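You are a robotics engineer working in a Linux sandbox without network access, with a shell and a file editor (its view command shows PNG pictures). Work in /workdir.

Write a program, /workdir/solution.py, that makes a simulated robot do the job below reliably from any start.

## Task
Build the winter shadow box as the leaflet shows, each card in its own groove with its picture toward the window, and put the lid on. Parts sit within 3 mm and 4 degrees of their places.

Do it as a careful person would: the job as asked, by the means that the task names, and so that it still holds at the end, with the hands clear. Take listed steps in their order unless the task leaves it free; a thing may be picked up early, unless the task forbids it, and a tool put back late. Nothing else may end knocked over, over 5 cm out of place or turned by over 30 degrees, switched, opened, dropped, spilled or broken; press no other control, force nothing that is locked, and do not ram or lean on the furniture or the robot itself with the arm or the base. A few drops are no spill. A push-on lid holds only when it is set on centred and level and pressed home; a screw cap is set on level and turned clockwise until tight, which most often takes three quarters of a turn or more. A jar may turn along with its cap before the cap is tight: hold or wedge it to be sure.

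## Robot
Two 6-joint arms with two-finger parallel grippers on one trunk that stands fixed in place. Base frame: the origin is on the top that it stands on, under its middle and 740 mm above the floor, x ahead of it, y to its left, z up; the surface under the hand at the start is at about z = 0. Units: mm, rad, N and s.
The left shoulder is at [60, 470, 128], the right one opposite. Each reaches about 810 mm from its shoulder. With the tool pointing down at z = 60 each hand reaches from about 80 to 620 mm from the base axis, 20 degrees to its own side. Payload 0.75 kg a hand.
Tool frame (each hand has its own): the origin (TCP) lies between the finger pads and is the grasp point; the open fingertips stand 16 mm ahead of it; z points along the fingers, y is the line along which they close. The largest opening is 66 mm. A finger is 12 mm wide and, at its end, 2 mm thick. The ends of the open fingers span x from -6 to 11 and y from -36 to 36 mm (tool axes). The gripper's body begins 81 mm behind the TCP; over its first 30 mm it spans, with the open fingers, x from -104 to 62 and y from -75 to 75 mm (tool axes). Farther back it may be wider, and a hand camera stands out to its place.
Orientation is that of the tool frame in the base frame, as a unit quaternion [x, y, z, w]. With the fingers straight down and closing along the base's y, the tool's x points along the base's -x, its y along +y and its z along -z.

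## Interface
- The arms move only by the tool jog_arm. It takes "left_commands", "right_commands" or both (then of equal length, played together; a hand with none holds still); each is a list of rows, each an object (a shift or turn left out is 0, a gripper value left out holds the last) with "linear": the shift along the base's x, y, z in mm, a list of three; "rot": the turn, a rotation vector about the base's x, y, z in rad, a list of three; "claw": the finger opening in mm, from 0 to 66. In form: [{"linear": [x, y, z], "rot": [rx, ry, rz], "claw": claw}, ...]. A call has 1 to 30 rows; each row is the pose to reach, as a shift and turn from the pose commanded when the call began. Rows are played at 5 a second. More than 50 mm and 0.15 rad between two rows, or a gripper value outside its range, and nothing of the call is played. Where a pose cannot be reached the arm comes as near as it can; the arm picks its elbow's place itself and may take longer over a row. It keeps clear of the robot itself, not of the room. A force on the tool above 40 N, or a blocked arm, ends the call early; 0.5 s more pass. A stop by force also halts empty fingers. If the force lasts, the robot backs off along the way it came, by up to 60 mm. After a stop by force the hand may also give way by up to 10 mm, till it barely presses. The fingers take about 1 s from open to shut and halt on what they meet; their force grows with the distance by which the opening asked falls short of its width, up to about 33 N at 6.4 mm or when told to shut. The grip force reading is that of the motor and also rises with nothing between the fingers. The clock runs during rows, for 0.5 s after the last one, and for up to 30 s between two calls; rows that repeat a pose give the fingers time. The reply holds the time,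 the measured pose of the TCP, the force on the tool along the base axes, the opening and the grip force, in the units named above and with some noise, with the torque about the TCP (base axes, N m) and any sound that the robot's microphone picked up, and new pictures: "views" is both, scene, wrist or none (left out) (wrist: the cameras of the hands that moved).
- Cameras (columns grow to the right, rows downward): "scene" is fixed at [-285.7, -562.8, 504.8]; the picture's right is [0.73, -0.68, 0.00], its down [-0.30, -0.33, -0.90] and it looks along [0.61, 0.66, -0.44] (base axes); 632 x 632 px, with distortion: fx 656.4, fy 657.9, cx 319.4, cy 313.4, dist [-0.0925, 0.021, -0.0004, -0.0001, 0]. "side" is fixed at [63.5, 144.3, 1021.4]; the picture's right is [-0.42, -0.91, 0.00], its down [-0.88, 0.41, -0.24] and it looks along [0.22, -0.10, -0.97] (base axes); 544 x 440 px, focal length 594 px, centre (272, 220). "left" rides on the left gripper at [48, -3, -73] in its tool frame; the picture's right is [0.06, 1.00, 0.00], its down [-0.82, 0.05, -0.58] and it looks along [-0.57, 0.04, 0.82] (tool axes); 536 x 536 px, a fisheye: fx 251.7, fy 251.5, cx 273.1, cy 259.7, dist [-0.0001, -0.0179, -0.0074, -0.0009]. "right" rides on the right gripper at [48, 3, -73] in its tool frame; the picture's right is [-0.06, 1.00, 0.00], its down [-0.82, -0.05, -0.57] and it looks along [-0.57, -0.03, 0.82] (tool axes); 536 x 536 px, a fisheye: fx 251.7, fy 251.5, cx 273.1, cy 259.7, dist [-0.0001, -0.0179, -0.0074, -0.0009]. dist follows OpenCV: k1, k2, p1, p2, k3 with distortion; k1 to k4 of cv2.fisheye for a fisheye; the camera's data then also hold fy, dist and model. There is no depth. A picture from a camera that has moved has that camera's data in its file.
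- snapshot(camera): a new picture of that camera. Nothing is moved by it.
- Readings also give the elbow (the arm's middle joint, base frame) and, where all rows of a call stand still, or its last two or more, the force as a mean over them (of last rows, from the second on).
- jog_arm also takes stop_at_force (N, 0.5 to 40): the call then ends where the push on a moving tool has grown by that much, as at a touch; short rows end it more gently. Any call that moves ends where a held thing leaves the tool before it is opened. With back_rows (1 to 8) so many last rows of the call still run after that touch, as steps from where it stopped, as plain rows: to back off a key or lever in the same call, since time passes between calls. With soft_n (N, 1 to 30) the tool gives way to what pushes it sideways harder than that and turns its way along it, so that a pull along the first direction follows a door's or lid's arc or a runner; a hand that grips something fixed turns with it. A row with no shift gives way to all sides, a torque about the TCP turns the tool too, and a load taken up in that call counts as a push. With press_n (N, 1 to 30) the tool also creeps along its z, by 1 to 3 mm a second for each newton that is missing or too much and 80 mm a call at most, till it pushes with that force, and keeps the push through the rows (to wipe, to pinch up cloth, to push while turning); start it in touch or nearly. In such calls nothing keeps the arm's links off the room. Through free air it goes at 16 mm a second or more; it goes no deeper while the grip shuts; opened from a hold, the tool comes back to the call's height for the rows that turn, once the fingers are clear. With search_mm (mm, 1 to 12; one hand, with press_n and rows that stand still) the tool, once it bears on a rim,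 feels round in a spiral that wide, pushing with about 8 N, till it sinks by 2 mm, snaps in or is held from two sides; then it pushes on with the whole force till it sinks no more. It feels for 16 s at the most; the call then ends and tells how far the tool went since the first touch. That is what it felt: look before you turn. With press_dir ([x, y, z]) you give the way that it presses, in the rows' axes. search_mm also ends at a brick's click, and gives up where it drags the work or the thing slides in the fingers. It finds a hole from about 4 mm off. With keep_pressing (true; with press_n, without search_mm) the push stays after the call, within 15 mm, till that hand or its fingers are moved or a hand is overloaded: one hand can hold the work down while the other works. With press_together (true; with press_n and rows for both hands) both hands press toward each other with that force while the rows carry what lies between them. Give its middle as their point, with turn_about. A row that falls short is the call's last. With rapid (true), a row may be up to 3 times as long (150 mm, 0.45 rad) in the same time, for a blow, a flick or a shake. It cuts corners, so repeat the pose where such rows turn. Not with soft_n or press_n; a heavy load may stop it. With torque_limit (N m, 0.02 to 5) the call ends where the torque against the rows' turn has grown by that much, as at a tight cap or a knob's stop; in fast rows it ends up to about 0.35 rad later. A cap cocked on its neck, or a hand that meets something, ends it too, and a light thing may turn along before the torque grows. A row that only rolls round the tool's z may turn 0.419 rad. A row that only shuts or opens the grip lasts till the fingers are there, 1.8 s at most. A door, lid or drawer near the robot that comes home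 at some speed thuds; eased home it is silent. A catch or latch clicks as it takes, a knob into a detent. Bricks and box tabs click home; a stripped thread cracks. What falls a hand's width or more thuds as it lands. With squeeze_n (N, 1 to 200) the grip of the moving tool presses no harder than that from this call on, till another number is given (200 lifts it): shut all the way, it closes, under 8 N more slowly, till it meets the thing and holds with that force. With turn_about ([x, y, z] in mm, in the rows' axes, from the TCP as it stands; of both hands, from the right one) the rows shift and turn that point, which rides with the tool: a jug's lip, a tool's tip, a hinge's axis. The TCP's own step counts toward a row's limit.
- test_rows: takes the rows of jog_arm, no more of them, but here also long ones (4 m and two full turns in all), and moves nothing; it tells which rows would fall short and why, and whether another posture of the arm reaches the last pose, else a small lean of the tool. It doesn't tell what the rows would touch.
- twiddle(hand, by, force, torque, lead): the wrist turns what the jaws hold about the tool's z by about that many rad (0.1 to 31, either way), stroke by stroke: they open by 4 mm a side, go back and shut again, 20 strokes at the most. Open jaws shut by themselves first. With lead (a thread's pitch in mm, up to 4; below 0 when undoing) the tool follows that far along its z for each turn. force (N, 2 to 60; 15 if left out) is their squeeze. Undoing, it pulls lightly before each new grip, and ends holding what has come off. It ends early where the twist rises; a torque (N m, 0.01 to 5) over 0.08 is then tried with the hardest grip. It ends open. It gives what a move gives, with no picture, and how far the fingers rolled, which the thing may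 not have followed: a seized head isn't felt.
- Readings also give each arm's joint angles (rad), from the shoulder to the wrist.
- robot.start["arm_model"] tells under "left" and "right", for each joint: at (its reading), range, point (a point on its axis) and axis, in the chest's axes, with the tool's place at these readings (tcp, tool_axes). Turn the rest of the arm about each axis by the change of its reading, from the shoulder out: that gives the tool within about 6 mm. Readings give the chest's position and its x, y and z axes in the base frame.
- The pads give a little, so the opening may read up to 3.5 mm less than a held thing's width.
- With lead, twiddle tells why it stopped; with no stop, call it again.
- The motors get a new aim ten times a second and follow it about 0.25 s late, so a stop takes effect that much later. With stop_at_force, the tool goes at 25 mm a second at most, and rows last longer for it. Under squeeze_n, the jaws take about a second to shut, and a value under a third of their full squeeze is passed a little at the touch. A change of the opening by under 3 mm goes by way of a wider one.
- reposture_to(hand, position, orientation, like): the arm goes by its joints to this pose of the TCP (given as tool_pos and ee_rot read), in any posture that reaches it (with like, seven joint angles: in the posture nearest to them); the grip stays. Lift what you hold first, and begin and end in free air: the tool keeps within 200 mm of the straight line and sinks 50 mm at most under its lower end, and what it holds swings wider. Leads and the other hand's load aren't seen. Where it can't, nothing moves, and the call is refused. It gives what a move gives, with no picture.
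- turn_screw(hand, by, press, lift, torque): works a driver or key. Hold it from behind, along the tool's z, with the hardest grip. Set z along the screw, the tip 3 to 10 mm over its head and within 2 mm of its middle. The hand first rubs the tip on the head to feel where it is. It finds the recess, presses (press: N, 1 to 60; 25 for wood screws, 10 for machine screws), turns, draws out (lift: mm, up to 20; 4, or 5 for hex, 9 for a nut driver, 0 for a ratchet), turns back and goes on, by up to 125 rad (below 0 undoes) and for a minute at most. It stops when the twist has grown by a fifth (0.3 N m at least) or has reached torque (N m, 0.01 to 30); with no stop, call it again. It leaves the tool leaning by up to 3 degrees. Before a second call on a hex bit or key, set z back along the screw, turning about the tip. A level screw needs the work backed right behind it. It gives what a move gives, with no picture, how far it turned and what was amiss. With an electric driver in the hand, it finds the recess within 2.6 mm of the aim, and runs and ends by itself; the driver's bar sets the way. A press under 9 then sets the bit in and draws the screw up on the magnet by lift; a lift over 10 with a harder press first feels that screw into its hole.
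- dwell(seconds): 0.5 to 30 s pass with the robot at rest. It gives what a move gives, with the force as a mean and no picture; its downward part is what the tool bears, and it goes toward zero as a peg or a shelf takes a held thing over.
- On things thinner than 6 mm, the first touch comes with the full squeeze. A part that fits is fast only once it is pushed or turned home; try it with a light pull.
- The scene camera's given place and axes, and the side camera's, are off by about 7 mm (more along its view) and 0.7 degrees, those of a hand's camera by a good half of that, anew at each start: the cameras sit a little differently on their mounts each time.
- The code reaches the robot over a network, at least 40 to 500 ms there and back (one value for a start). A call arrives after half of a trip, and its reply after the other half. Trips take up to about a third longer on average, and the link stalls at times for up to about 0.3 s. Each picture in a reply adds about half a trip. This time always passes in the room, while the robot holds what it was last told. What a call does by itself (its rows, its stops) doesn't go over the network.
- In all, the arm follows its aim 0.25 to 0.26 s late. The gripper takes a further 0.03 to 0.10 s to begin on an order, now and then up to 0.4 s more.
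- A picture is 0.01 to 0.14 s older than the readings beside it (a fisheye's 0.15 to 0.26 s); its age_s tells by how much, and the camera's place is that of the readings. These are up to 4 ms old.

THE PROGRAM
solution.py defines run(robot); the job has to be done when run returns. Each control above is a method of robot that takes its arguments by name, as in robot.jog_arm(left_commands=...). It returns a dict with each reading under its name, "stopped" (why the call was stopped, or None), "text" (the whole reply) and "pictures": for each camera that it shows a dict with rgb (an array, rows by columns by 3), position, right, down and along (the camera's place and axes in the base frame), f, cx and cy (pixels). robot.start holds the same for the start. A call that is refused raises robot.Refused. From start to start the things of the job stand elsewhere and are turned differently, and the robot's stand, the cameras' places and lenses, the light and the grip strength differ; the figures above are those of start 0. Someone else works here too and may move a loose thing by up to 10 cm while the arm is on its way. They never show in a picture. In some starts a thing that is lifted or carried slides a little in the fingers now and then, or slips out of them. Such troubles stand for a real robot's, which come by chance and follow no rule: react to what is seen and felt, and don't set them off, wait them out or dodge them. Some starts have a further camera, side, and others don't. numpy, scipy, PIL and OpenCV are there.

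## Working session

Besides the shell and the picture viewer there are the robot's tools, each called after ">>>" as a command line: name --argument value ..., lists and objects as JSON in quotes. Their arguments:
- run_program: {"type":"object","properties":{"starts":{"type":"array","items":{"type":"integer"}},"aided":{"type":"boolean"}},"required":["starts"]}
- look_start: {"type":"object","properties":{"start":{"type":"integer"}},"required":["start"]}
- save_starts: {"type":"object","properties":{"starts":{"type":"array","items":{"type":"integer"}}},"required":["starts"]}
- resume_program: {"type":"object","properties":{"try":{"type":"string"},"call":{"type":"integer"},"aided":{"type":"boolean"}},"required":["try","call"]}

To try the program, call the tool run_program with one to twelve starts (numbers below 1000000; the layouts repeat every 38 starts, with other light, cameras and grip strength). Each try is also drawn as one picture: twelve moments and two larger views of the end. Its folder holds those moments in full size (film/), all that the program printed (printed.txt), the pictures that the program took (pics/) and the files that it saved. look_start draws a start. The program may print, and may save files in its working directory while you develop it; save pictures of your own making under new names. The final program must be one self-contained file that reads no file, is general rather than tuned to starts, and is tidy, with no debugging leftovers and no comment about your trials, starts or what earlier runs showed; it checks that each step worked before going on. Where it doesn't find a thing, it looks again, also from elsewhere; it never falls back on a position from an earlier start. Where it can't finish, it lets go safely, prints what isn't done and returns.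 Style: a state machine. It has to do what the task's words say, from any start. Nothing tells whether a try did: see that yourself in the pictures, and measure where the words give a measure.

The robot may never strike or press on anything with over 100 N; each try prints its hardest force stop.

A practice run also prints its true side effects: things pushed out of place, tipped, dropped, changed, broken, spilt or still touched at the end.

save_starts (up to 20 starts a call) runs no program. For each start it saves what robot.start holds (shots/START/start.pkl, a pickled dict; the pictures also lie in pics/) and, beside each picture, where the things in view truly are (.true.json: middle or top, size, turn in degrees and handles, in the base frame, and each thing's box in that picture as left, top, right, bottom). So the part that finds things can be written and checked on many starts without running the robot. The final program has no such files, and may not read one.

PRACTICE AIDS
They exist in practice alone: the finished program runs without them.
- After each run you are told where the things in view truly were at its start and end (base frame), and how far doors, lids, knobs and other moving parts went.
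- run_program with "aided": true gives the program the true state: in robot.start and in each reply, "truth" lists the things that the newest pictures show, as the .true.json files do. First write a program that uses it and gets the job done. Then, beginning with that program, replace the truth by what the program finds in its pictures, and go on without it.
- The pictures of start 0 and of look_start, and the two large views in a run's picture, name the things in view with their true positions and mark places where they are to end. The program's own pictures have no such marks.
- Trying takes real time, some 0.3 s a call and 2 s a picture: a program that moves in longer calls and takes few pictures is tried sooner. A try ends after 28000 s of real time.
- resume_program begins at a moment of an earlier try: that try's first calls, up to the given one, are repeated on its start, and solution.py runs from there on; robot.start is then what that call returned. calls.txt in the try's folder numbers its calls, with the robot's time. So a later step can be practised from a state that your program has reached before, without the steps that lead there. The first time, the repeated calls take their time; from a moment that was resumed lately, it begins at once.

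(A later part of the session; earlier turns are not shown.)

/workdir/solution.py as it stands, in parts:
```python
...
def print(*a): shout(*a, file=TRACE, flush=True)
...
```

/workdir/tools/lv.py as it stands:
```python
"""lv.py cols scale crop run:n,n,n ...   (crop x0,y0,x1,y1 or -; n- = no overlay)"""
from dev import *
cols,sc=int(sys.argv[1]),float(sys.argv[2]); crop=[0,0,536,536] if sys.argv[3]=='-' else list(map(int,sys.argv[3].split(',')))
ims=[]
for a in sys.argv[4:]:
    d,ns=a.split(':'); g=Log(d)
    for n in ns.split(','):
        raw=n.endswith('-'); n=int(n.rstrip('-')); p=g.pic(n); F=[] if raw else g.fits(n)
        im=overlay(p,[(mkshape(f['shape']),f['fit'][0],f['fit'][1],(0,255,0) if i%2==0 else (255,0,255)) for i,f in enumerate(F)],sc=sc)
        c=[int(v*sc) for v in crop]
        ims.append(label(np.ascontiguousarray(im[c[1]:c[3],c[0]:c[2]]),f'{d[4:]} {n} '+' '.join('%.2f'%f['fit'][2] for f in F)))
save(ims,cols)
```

View /workdir/v/a.png

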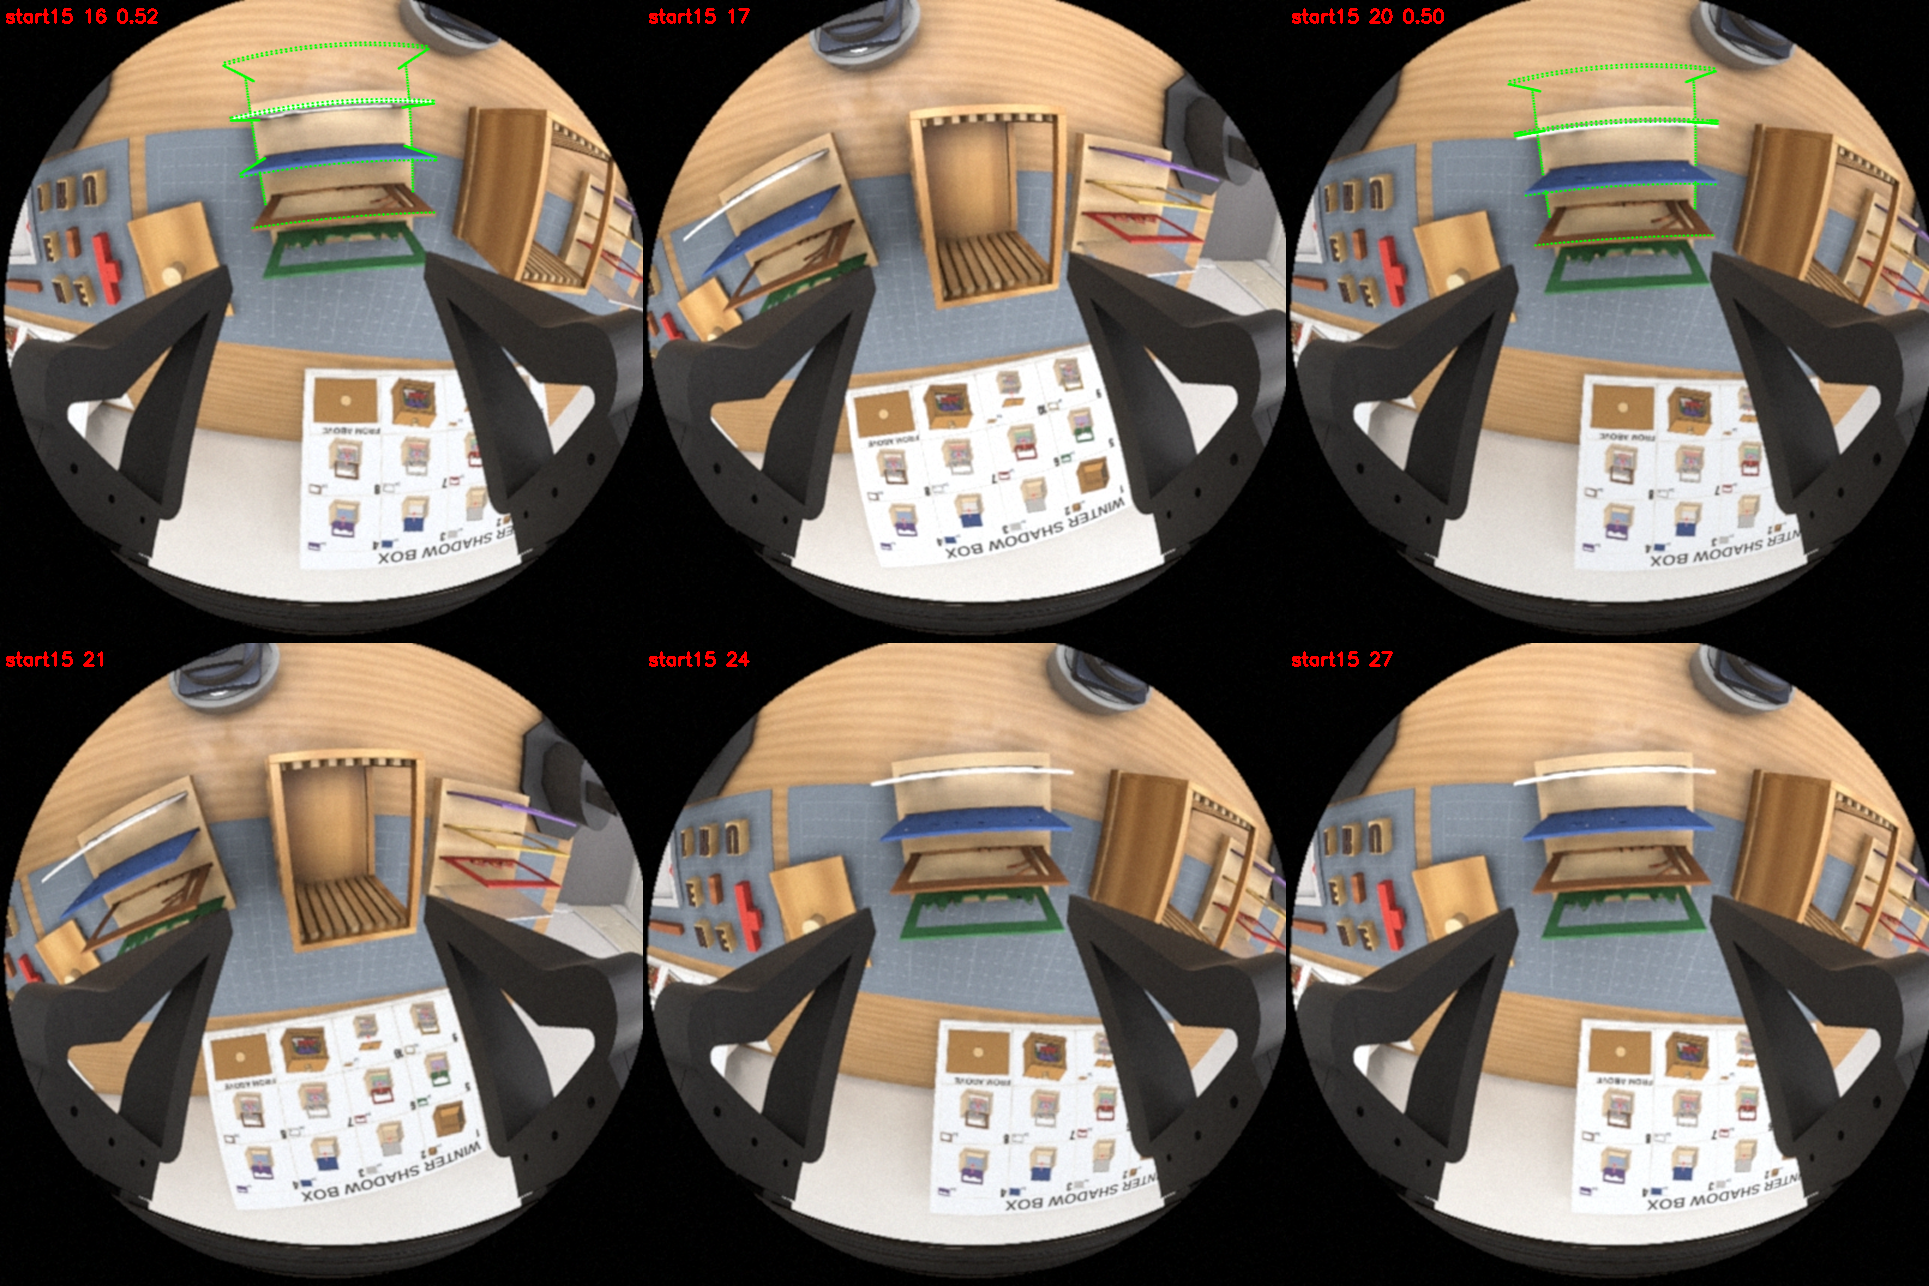

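```bash
cd /workdir && sed -n 1,70p runs/018_start3/trace.txt; echo ......; grep -n -B3 -A40 "== pick_lid" runs/018_start8/trace.txt | head -110
```

```text
== wake 0
== choose 0
== find 0
  pic2 l case 0.76 miss [-5.59  1.39  4.33 -0.59 -2.38 -0.01] sur 1 at [389.1 129.5  -0.5] 16.2 
  pic3 l case 0.85 miss [ 7.05  8.21 -0.99  0.19 -0.13  0.04] sur 3 at [390.9 141.   -0.5] 20.4 
  pic4 l rack 0.69 miss [-1.22  1.41 -1.42 -0.7  -0.61 -0.  ] sur 1 at [281.4 -27.1  -0.8] -90.8 [ 4.4  3.2  0.2 -0.4]
  pic5 l rack 0.72 miss [ 1.1   2.39  0.96 -0.16  0.61  0.26] sur 2 at [282.2 -29.7  -0.4] -90.6 [ 1.8  1.7  2.1 -0.8]
  pic7 l rack 0.76 miss [-1.47  1.13  1.92 -0.57 -0.73 -0.  ] sur 2 at [231.8 342.4  -0.1] 74.1 [ 1.6  2.  -0.1 -1. ]
  pic8 l rack 0.74 miss [-0.47  1.45  0.12 -0.67 -0.14 -0.02] sur 1 at [230.9 342.3   0. ] 74.1 [ 1.8  1.5  2.4 -1. ]
  pic9 r lid 0.84 miss [ 1.69  1.08  2.95 -1.81  2.84  0.05] sur 2 at [ 338.  -206.6   -0.4] 74.3 
  pic10 r lid 0.84 miss [ 1.18 -0.46 -1.95  0.03  0.2  -0.15] sur 3 at [ 338.  -206.5   -0.4] 75.1 
== choose 0
== find_window 0
  pic11 l case 0.84 miss [ 0.64  1.34 -0.47 -0.16 -0.26 -0.05] sur 2 at [390.4 139.6  -1. ] 20.6 
  pic12 l case 0.77 miss [ 0.98  0.9   0.84  0.43  0.1  -0.12] sur 4 at [390.9 139.3  -1. ] 20.7 
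  votes 73
== choose 0
== sort_cards 0
  pic13 l rack 0.85 miss [ 0.98 -0.45 -0.09  0.08  0.02  0.09] sur 1 at [279.8 -31.4  -0.5] -90.4 [3.2 0.1 0.8 0.9]
  pic14 l rack 0.78 miss [ 0.53 -0.16 -0.37  0.38 -0.04  0.01] sur 1 at [230.6 341.6   0.1] -105.7 [-3.7 -4.2 -3.8 -4.7]
  cards [5 1 6 3 2 7 4 0] [0.01 0.01 0.01 0.01 0.04 0.06 0.01 0.02]
== choose 0
== link_arms 0
  pic15 r rack 0.74 miss [-7.41 15.23  0.83  0.01 -0.05  0.88] sur 2 at [292.6 -25.9  -0.4] -88.9 [ 5.1  2.2 -0.9 -0.8]
  pic16 r case 0.65 miss [ 2.09  1.38 -5.77 -0.34  0.   -0.6 ] sur 17 at [399.9 148.9  -1.2] 22.1 
== choose 0
== pick_card 0
   foil [('left', -1, 0, 32, 14)]
  pic17 l rack 0.76 miss [-0.18 -0.1   0.67  0.12  0.05 -0.04] sur 0 at [234.8 346.9   0.1] -104.1 [-1.1 -1.7 -1.4 -2.3]
  pic18 l rack 0.75 miss [-0.28  0.16 -0.1   0.02 -0.13  0.07] sur 1 at [234.9 347.    0.1] -104.1 [-1.6 -2.  -1.6 -2.6]
  width 1.3 [ 0.69 -1.5  -0.78 -0.19  0.08 -0.15]
== carry_card 0
== approach_case 0
  pic19 l case 0.79 miss [ 0.03 -0.18  0.59 -0.02  0.01  0.01] sur 1 at [399.8 149.   -1.1] 22.1 
  corner [12 30] 0.0
== inspect_card 0
  pic20 r case 0.53 miss [-2.76  2.    0.96 -0.53  0.2  -0.53] sur 13 at [399.4 148.4  -1.2] 22.0 
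  card fit 0.33
setback: cannot make out the card in the other hand
== recover 0
== choose 0
== carry_card 0
== approach_case 0
  pic21 l case 0.80 miss [ 0.07  0.14  0.04  0.03  0.01 -0.08] sur 1 at [399.4 148.4  -1.2] 22.0 
  corner [21 30] 0.0
== inspect_card 0
  pic22 r case 0.55 miss [-0.64  0.65 -0.26 -0.32  0.14 -0.13] sur 3 at [399.3 148.3  -1.2] 21.9 
  card fit 0.39
setback: cannot make out the card in the other hand
== recover 0
== choose 0
== carry_card 0
== approach_case 0
  pic23 l case 0.79 miss [-0.4   0.09  0.18  0.04  0.09  0.05] sur 3 at [399.2 148.3  -1.2] 22.0 
  corner [11 30] 0.0
== inspect_card 0
  pic24 r case 0.55 miss [ 0.02  0.27 -0.18 -0.19  0.07 -0.19] sur 2 at [399.2 148.2  -1.2] 21.9 
  card fit 0.36
setback: cannot make out the card in the other hand
== recover 0
== choose 0
== carry_card 0
== approach_case 0
  pic25 l case 0.79 miss [ 0.05  0.2   0.12  0.02 -0.01  0.01] sur 1 at [399.2 148.3  -1.2] 21.9 
  corner [-6  9] 0.0
  pic26 l case 0.78 miss [-0.28 -0.01  0.02  0.07  0.06 -0.15] sur 1 at [399.  148.3  -1.1] 21.9 
  corner [ 4 19] 0.0
== inspect_card 0
  pic27 r case 0.53 miss [-0.8  -0.21  0.35 -0.29  0.02 -0.11] sur 3 at [399.  148.1  -1.1] 21.9 
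  card fit 0.33
......
345-  pic105 l case 0.67 miss [-1.81 -2.55  0.33  0.14 -0.69 -0.06] sur 19 at [215.1 100.2  -0.8] 105.0 
346-  seated [-2  1]
347-== choose 8
348:== pick_lid 8
349-  lid right 30 case
350-  pic106 r case 0.66 miss [-0.77  1.57 -1.08  0.35 -0.02 -0.44] sur 9 at [214.4  99.6  -0.8] 104.8 
351-  pic107 r lid 0.83 miss [-0.21  0.57  0.18 -0.19 -0.09 -0.04] sur 1 at [ 269.1 -260.5   -0. ] 162.6 
352-  pic108 r lid 0.77 miss [ 0.83  0.95 -0.5  -0.21  0.15 -0.24] sur 4 at [ 268.4 -260.9   -0.2] 162.5 
353-  width 22.9
354-== set_lid 8
355-  lid in hand 0.57 [ 0.33  1.11 -0.61  0.35  0.16 -0.16]
356-  lid in hand 0.65 [ 0.07 -0.28 -0.04  0.22  0.06  0.22]
357-  pic110 r case 0.58 miss [-0.19  0.65 -0.05  0.37  0.02  0.04] sur 3 at [214.1  99.4  -0.8] 104.8 
358-  aim [ 0.08  1.   -8.53 -0.02  0.08 -0.11]
359-  lid in hand 0.66 [ 0.15  0.06  0.19  0.16  0.28 -0.09]
360-  pic111 r case 0.60 miss [-0.13 -0.06 -0.01  0.04  0.01 -0.18] sur 1 at [214.1  99.4  -0.8] 104.8 
361-  aim [ 0.21 -0.03 -0.44 -0.34 -0.09  0.01]
362-  down 3 [-0.53  1.29 -4.85  0.4   0.04 -0.25] [ 2.1 10.3  5.4]
363-  down -1 [-1.46  0.8  -2.86  0.63  0.18 -0.4 ] [-0.4  4.6  8.9]
364-== press_lid 8
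365-  pic112 r lid 0.71 miss [ 0.59 -1.21  2.58 -3.73  0.03 -0.4 ] sur 8 at [217.3 100.8 129.7] 104.4 
366-  lid on case [ 0.56 -3.31  2.56 -3.65  0.04 -0.39]
367-  pressed [0.95 1.92 3.06] [ 1.2  7.4 16. ]
368-== check_lid 8
369-  pic113 r lid 0.72 miss [ 0.41  0.02 -0.21  0.06  0.04 -0.04] sur 0 at [217.2 101.2 129.5] 104.4 
370-  lid on case [ 0.92 -3.27  2.35 -3.59  0.08 -0.43] [ 5.77 -0.9   5.6  -1.06]
371-setback: the lid is not home
372-== recover 8
373-== choose 8
374:== pick_lid 8
375-  lid left 0 case
376-  pic114 l lid 0.70 miss [-0.37 -2.36 -0.42  0.39 -0.18  0.53] sur 10 at [218.4 101.2 129.4] 104.7 
377-  pic115 l lid 0.67 miss [ 0.11 -0.2   0.14  0.26 -0.05  0.12] sur 2 at [218.4 101.2 129.4] 104.7 
378-  width 22.6
379-== set_lid 8
380-  lid in hand 0.74 [ 0.58 -0.19  0.03  0.66  0.57  0.04]
381-  lid in hand 0.77 [-0.18 -0.03 -0.01 -0.21 -0.25  0.03]
382-  aim [-0.12 -0.23 -6.83  0.09  0.41  0.16]
383-  lid in hand 0.78 [-0.28  0.01  0.04  0.06 -0.34  0.02]
384-  aim [ 0.25 -0.48 -0.12  0.31  0.45  0.03]
385-  down 3 [ 1.22 -0.59 -4.71 -0.04 -0.17  0.15] [  4.5 -11.2   2.8]
386-  down -1 [ 0.13 -0.34 -1.33 -0.07 -0.28 -0.01] [ 1.2 -3.9 16.2]
387-== press_lid 8
388-  pic119 l lid 0.72 miss [ 1.38 -0.3  -0.97  0.66 -0.23  0.04] sur 1 at [213.9 100.5 126.2] 104.9 
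389-  lid on case [ 1.44  0.08 -0.93  0.64 -0.21  0.04]
390-  pressed [-0.5  -1.04  1.29] [ 0.3 -0.4 24.7]
391-== check_lid 8
392-  pic120 l lid 0.71 miss [-0.37 -0.01 -0.13 -0.    0.03  0.03] sur 0 at [214.  100.2 126.1] 104.9 
393-  lid on case [ 1.07  0.07 -1.05  0.64 -0.18  0.07] [-1.89 -0.7  -1.41 -0.22]
394-== choose 8
395-== finish 8
396-The shadow box is built and closed.
```

```bash
cd /workdir/tools && python3 lv.py 2 2 60,20,500,400 018_start3:19-,20,20-,26-
```

```text
(no output)
```

View /workdir/v/a.png

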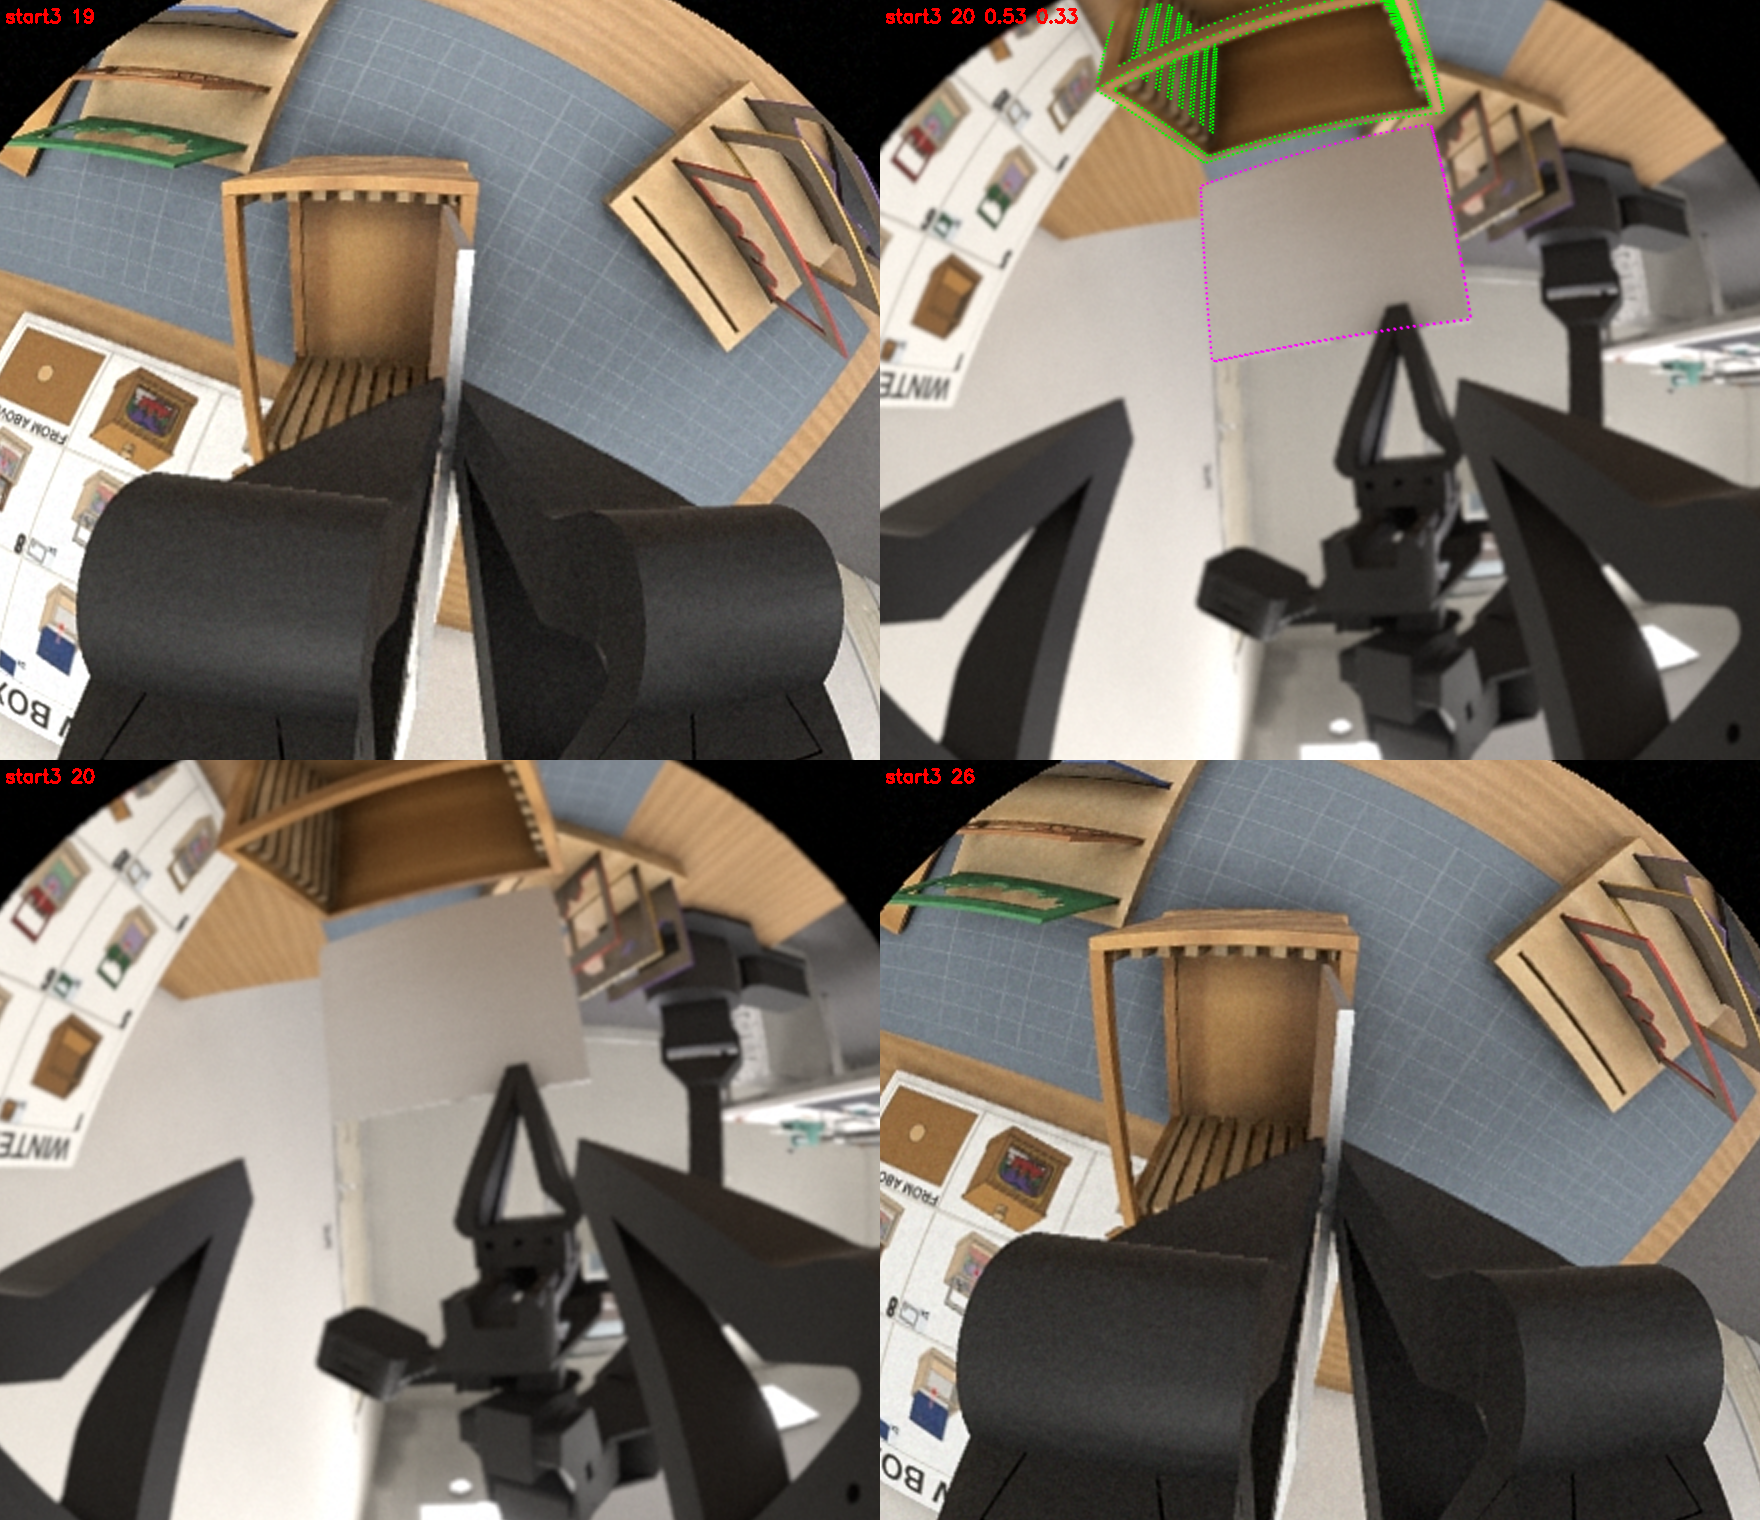

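```bash
cd /workdir && grep -h "in hand \[\|  grip \|card fit" runs/016_*/trace.txt runs/018_start2/trace.txt runs/018_start8/trace.txt | head -70; grep -h "^  corner" runs/016_*/trace.txt runs/018_start2/trace.txt runs/018_start8/trace.txt | awk '{printf "%s ", $0} END {print ""}' | sed 's/  corner//g' | cut -c1-3000
```

```text
  card fits [0.6  0.6  0.59 0.59 0.38 0.19 0.2  0.15]
  in hand [-0.81  0.9  -2.27 -0.4  -4.25  0.25]
  grip [ 1.    4.22 33.57 15.1 ] corner [-4 -2]
  card fits [0.68 0.68 0.69 0.69 0.28 0.18 0.21 0.19]
  card fits [0.74 0.73 0.73 0.72 0.24 0.36 0.23 0.25]
  card fits [0.8  0.8  0.64 0.8  0.43 0.38 0.21 0.18]
  in hand [-0.22 -0.48 -4.84  0.1  -3.45  0.1 ]
  grip [ 1.    3.54 32.64 12.46] corner [-1  2]
  card fits [0.66 0.66 0.66 0.45 0.52 0.27 0.26 0.24]
  card fits [0.71 0.71 0.71 0.27 0.55 0.28 0.24 0.25]
  card fits [0.76 0.77 0.74 0.75 0.25 0.7  0.21 0.24]
  in hand [ 2.    1.1  -4.73 -0.19 -3.2   0.53]
  grip [ 1.    3.27 29.99 11.87] corner [1 4]
  card fits [0.59 0.58 0.58 0.48 0.5  0.24 0.3  0.24]
  in hand [-8.27 -6.21  0.27  0.65 -0.11  1.82]
  grip [ 1.   15.04 28.17 15.5 ] corner [-7 -4]
  card fits [0.59 0.6  0.56 0.59 0.44 0.31 0.25 0.21]
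  in hand [ 5.55 -0.42  0.64  0.71 -2.94 -0.63]
  grip [ 1.   17.99 22.48 17.3 ] corner [-6 -4]
  card fits [0.55 0.55 0.55 0.45 0.29 0.21 0.24 0.21]
  in hand [ 0.15 -2.1  -1.6   0.2   1.81 -0.2 ]
  grip [-1.    1.01 34.67 16.01] corner [-2  0]
  card fits [0.61 0.59 0.61 0.56 0.38 0.29 0.24 0.29]
  in hand [-5.18 -4.14 -0.06 -1.13 -1.56  1.79]
  grip [ 1.   11.43 30.91 14.3 ] corner [-8 -5]
  card fits [0.59 0.59 0.56 0.55 0.29 0.26 0.27 0.27]
  in hand [ 0.41 -3.13 -1.33 -0.27 -1.81  1.46]
  grip [ 1.   13.25 30.51 13.94] corner [-5 -3]
  card fits [0.77 0.76 0.77 0.72 0.58 0.34 0.33 0.32]
  in hand [-1.13  1.24 -4.08  0.02 -0.27  0.11]
  grip [ 1.    0.24 32.62 11.05] corner [ 7 10]
  card fit 0.83
  in hand [-2.17  0.11 -3.76  0.34  4.47  0.07]
  grip [-1.   14.44 23.2  10.87] corner [1 4]
  card fit 0.75
  in hand [-0.95 -1.64 -4.36 -0.71  4.38 -0.5 ]
  grip [-1.   14.11 25.17 13.6 ] corner [0 3]
  card fit 0.72
  card fit 0.62
  in hand [ 0.33  1.23  1.85 -0.25  0.35  0.05]
  grip [ 1.    0.18 31.3  16.14] corner [-1  1]
  card fit 0.75
  card fit 0.69
  card fit 0.69
  in hand [-2.06  0.68 -3.17  0.06  0.14  0.16]
  grip [-1.   -9.85 49.07 10.36] corner [2 4]
  card fit 0.76
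  in hand [-1.37  1.09  2.43 -0.14 -1.19 -0.23]
  grip [ -1.   -11.04  49.46  11.76] corner [0 2]
  card fit 0.77
  card fit 0.69
  in hand [-2.2   0.46 -3.88 -0.18 -0.01  0.17]
  grip [-1.   -0.06 30.58 10.17] corner [0 2]
 [-12  -9] 0.0  [-4 -2] -3.0  [-4 -2] -3.0  [-4 -2] -3.0  [-4 -2] -3.0  [-2  1] 0.0  [-2  1] 0.0  [-2  1] 0.0  [-2  1] 0.0  [1 4] 0.0  [1 4] 0.0  [1 3] 0.0  [1 5] 0.0  [-1  1] 0.0  [-1  1] 0.0  [-1  2] 0.0  [-1  2] 0.0  [-12  -9] 0.0  [-2  1] 0.5  [-1  1] 0.5  [-1  2] 0.5  [-1  2] 0.5  [0 2] 0.0  [0 2] 0.0  [0 2] 0.0  [1 3] 0.0  [0 2] 0.0  [0 2] 0.0  [0 2] 0.0  [-1  2] 0.0  [0 2] 0.0  [1 3] 0.0  [1 3] 0.0  [0 2] 0.0  [-2  0] 0.0  [-2  0] 0.0  [-2  0] 0.0  [-2  1] 0.0  [-2  0] 0.0  [-1  2] 0.0  [-1  2] 0.0  [-1  1] 0.0  [-1  1] 0.0  [-11  -9] 0.0  [1 4] 2.5  [1 4] 2.5  [1 4] 2.5  [1 4] 2.5  [-3  0] 0.0  [-3  1] 0.0  [-4 -1] 0.0  [-3  1] 0.0  [-4  0] 0.0  [-7 -4] -5.5  [-8 -4] -5.5  [-12 -10] -5.5  [-6 -4] -5.0  [-6 -3] -5.0  [-6 -4] -5.0  [-6 -3] -5.0  [-5 -2] -5.0  [-3  0] 0.0  [-3  0] 0.0  [-3  0] 0.0  [-3  0] 0.0  [-7 -5] 0.0  [-2  0] -1.0  [-2  0] -1.0  [-3  0] -1.0  [-2  0] -1.0  [-7 -4] 0.0  [-8 -5] -6.5  [-8 -6] -6.5  [-10  -8] -6.5  [-6 -4] -4.0  [-6 -4] -4.0  [-5 -3] -4.0  [-5 -2] -4.0  [-4 -2] -4.0  [-3 -1] -4.0  [-1  2] 0.0  [-1  2] 0.0  [-1  2] 0.0  [-1  2] 0.0  [7 9] 8.5  [7 9] 8.5  [7 9] 8.5  [7 9] 8.5  [-2  0] 0.0  [-3  0] 0.0  [-2  0] 0.0  [-2  0] 0.0  [-3  0] 0.0  [-2  0] 0.0  [-11  -8] 0.0  [1 3] 2.5  [1 3] 2.5  [1 3] 2.5  [0 2] 2.5  [0 3] 2.5  [0 3] 0.0  [0 3] 0.0  [0 3] 0.0  [0 3] 0.0  [-2  1] 0.0  [-1  2] 0.0  [-1  2] 0.0  [-1  2] 0.0  [1 3] 0.0  [-3  0] 0.0  [-2  0] 0.0  [-2  0] 0.0  [-1  2] 0.0  [-1  1] 0.0  [-1  1] 0.0  [-1  1] 0.0  [-2  1] 0.0  [-1  1] 0.0  [-15 -11] 0.0  [1 4] 1.5  [1 4] 1.5  [1 3] 1.5  [1 3] 1.5  [-1  1] 0.0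  [-1  2] 0.0  [0 2] 0.0  [-1  2] 0.0  [-2  0] 0.0  [-2  1] 0.0  [-2  1] 0.0  [-2  1] 0.0  [-2  1] 0.0  [-2  0] 0.0  [2 4] 0.0  [-1  1] 0.0  [-2  1] 0.0  [-3  0] 0.0  [-3 -1] 0.0  [-3 -1] 0.0  [-3 -1] 0.0  [0 2] 0.0  [0 2] 0.0  [-1  2] 0.0  [-1  2] 0.0  [-2  1] 0.0  [0 3] 0.0  [1 3] 0.0  [0 2] 0.0  [-1  2] 0.0  [-2  0] 0.0  [-2  1] 0.0  [-2  1] 0.0  [-1  2] 0.0  [-1  2] 0.0  [-2  2] 0.0  [-4 -2] 0.0  [2 4] 3.0  [2 5] 3.0  [2 4] 3.0  [0 3] 3.0  [0 2] 1.0  [0 2] 1.0  [0 2] 1.0  [-2  1] 1.0  [-7 -5] 0.0  [0 2] 1.0  [0 2] 1.0  [0 2] 1.0  [-1  1] 1.0  [-1  1] 1.0  [ 0 10] 0.0  [-1  2] 0.0  [-1  2] 0.0  [-1  1] 0.0  [-1  1] 0.0  [-1  2] 0.0 
```

```bash
cd /workdir && python3 - <<'E'
import re,glob,collections,numpy as np
D=collections.defaultdict(list)
for f in glob.glob('runs/01[68]_start[028]/trace.txt'):
    st=None
    for l in open(f):
        if l.startswith('=='): st=l.split()[1]
        m=re.match(r'  pic\d+ (\w) (\w+) ([\d.]+)',l)
        if m: D[st,m[2]].append(float(m[3]))
for k,v in D.items(): print(k,len(v),np.percentile(v,[0,10,50,90]).round(2))
E
tail -3 runs/018_start2/calls.txt; ls -la --time-style=full-iso runs/018_start*/solution.py runs/018_start*/log.pkl
```

```text
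('find', 'case') 8 [0.68 0.73 0.8  0.85]
('find', 'rack') 16 [0.67 0.68 0.73 0.76]
('find', 'lid') 8 [0.81 0.82 0.86 0.87]
('find_window', 'case') 8 [0.7  0.72 0.75 0.82]
('sort_cards', 'rack') 8 [0.79 0.79 0.84 0.89]
('link_arms', 'rack') 4 [0.64 0.66 0.7  0.71]
('link_arms', 'case') 4 [0.76 0.78 0.82 0.83]
('pick_card', 'rack') 72 [0.61 0.7  0.77 0.82]
('approach_case', 'case') 39 [0.63 0.67 0.73 0.78]
('touch_wall', 'case') 17 [0.64 0.66 0.73 0.78]
('aim_card', 'case') 88 [0.6  0.67 0.74 0.79]
('check_card', 'case') 32 [0.62 0.66 0.7  0.75]
('inspect_card', 'case') 14 [0.52 0.53 0.66 0.75]
('pick_lid', 'case') 4 [0.66 0.69 0.76 0.79]
('pick_lid', 'lid') 10 [0.61 0.66 0.78 0.85]
('set_lid', 'case') 7 [0.58 0.59 0.65 0.72]
('press_lid', 'lid') 3 [0.64 0.65 0.71 0.72]
('check_lid', 'lid') 5 [0.63 0.63 0.7  0.72]
319 560.1 s jog_arm
320 560.8 s jog_arm
321 566.9 s jog_arm
-rw-r--r-- 1 agent agent 21799660 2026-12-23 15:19:33.420895585 +0000 runs/018_start15/log.pkl
-rw-r--r-- 1 agent agent    93996 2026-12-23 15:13:48.105716879 +0000 runs/018_start15/solution.py
-rw-r--r-- 1 agent agent 40923608 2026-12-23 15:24:12.864904225 +0000 runs/018_start2/log.pkl
-rw-r--r-- 1 agent agent    93996 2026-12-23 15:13:49.505766920 +0000 runs/018_start2/solution.py
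-rw-r--r-- 1 agent agent 18421336 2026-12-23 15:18:35.348893789 +0000 runs/018_start3/log.pkl
-rw-r--r-- 1 agent agent    93996 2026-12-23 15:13:49.118682973 +0000 runs/018_start3/solution.py
-rw-r--r-- 1 agent agent 50327327 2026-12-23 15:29:47.332914566 +0000 runs/018_start8/log.pkl
-rw-r--r-- 1 agent agent    93996 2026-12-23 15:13:48.294615671 +0000 runs/018_start8/solution.py
```

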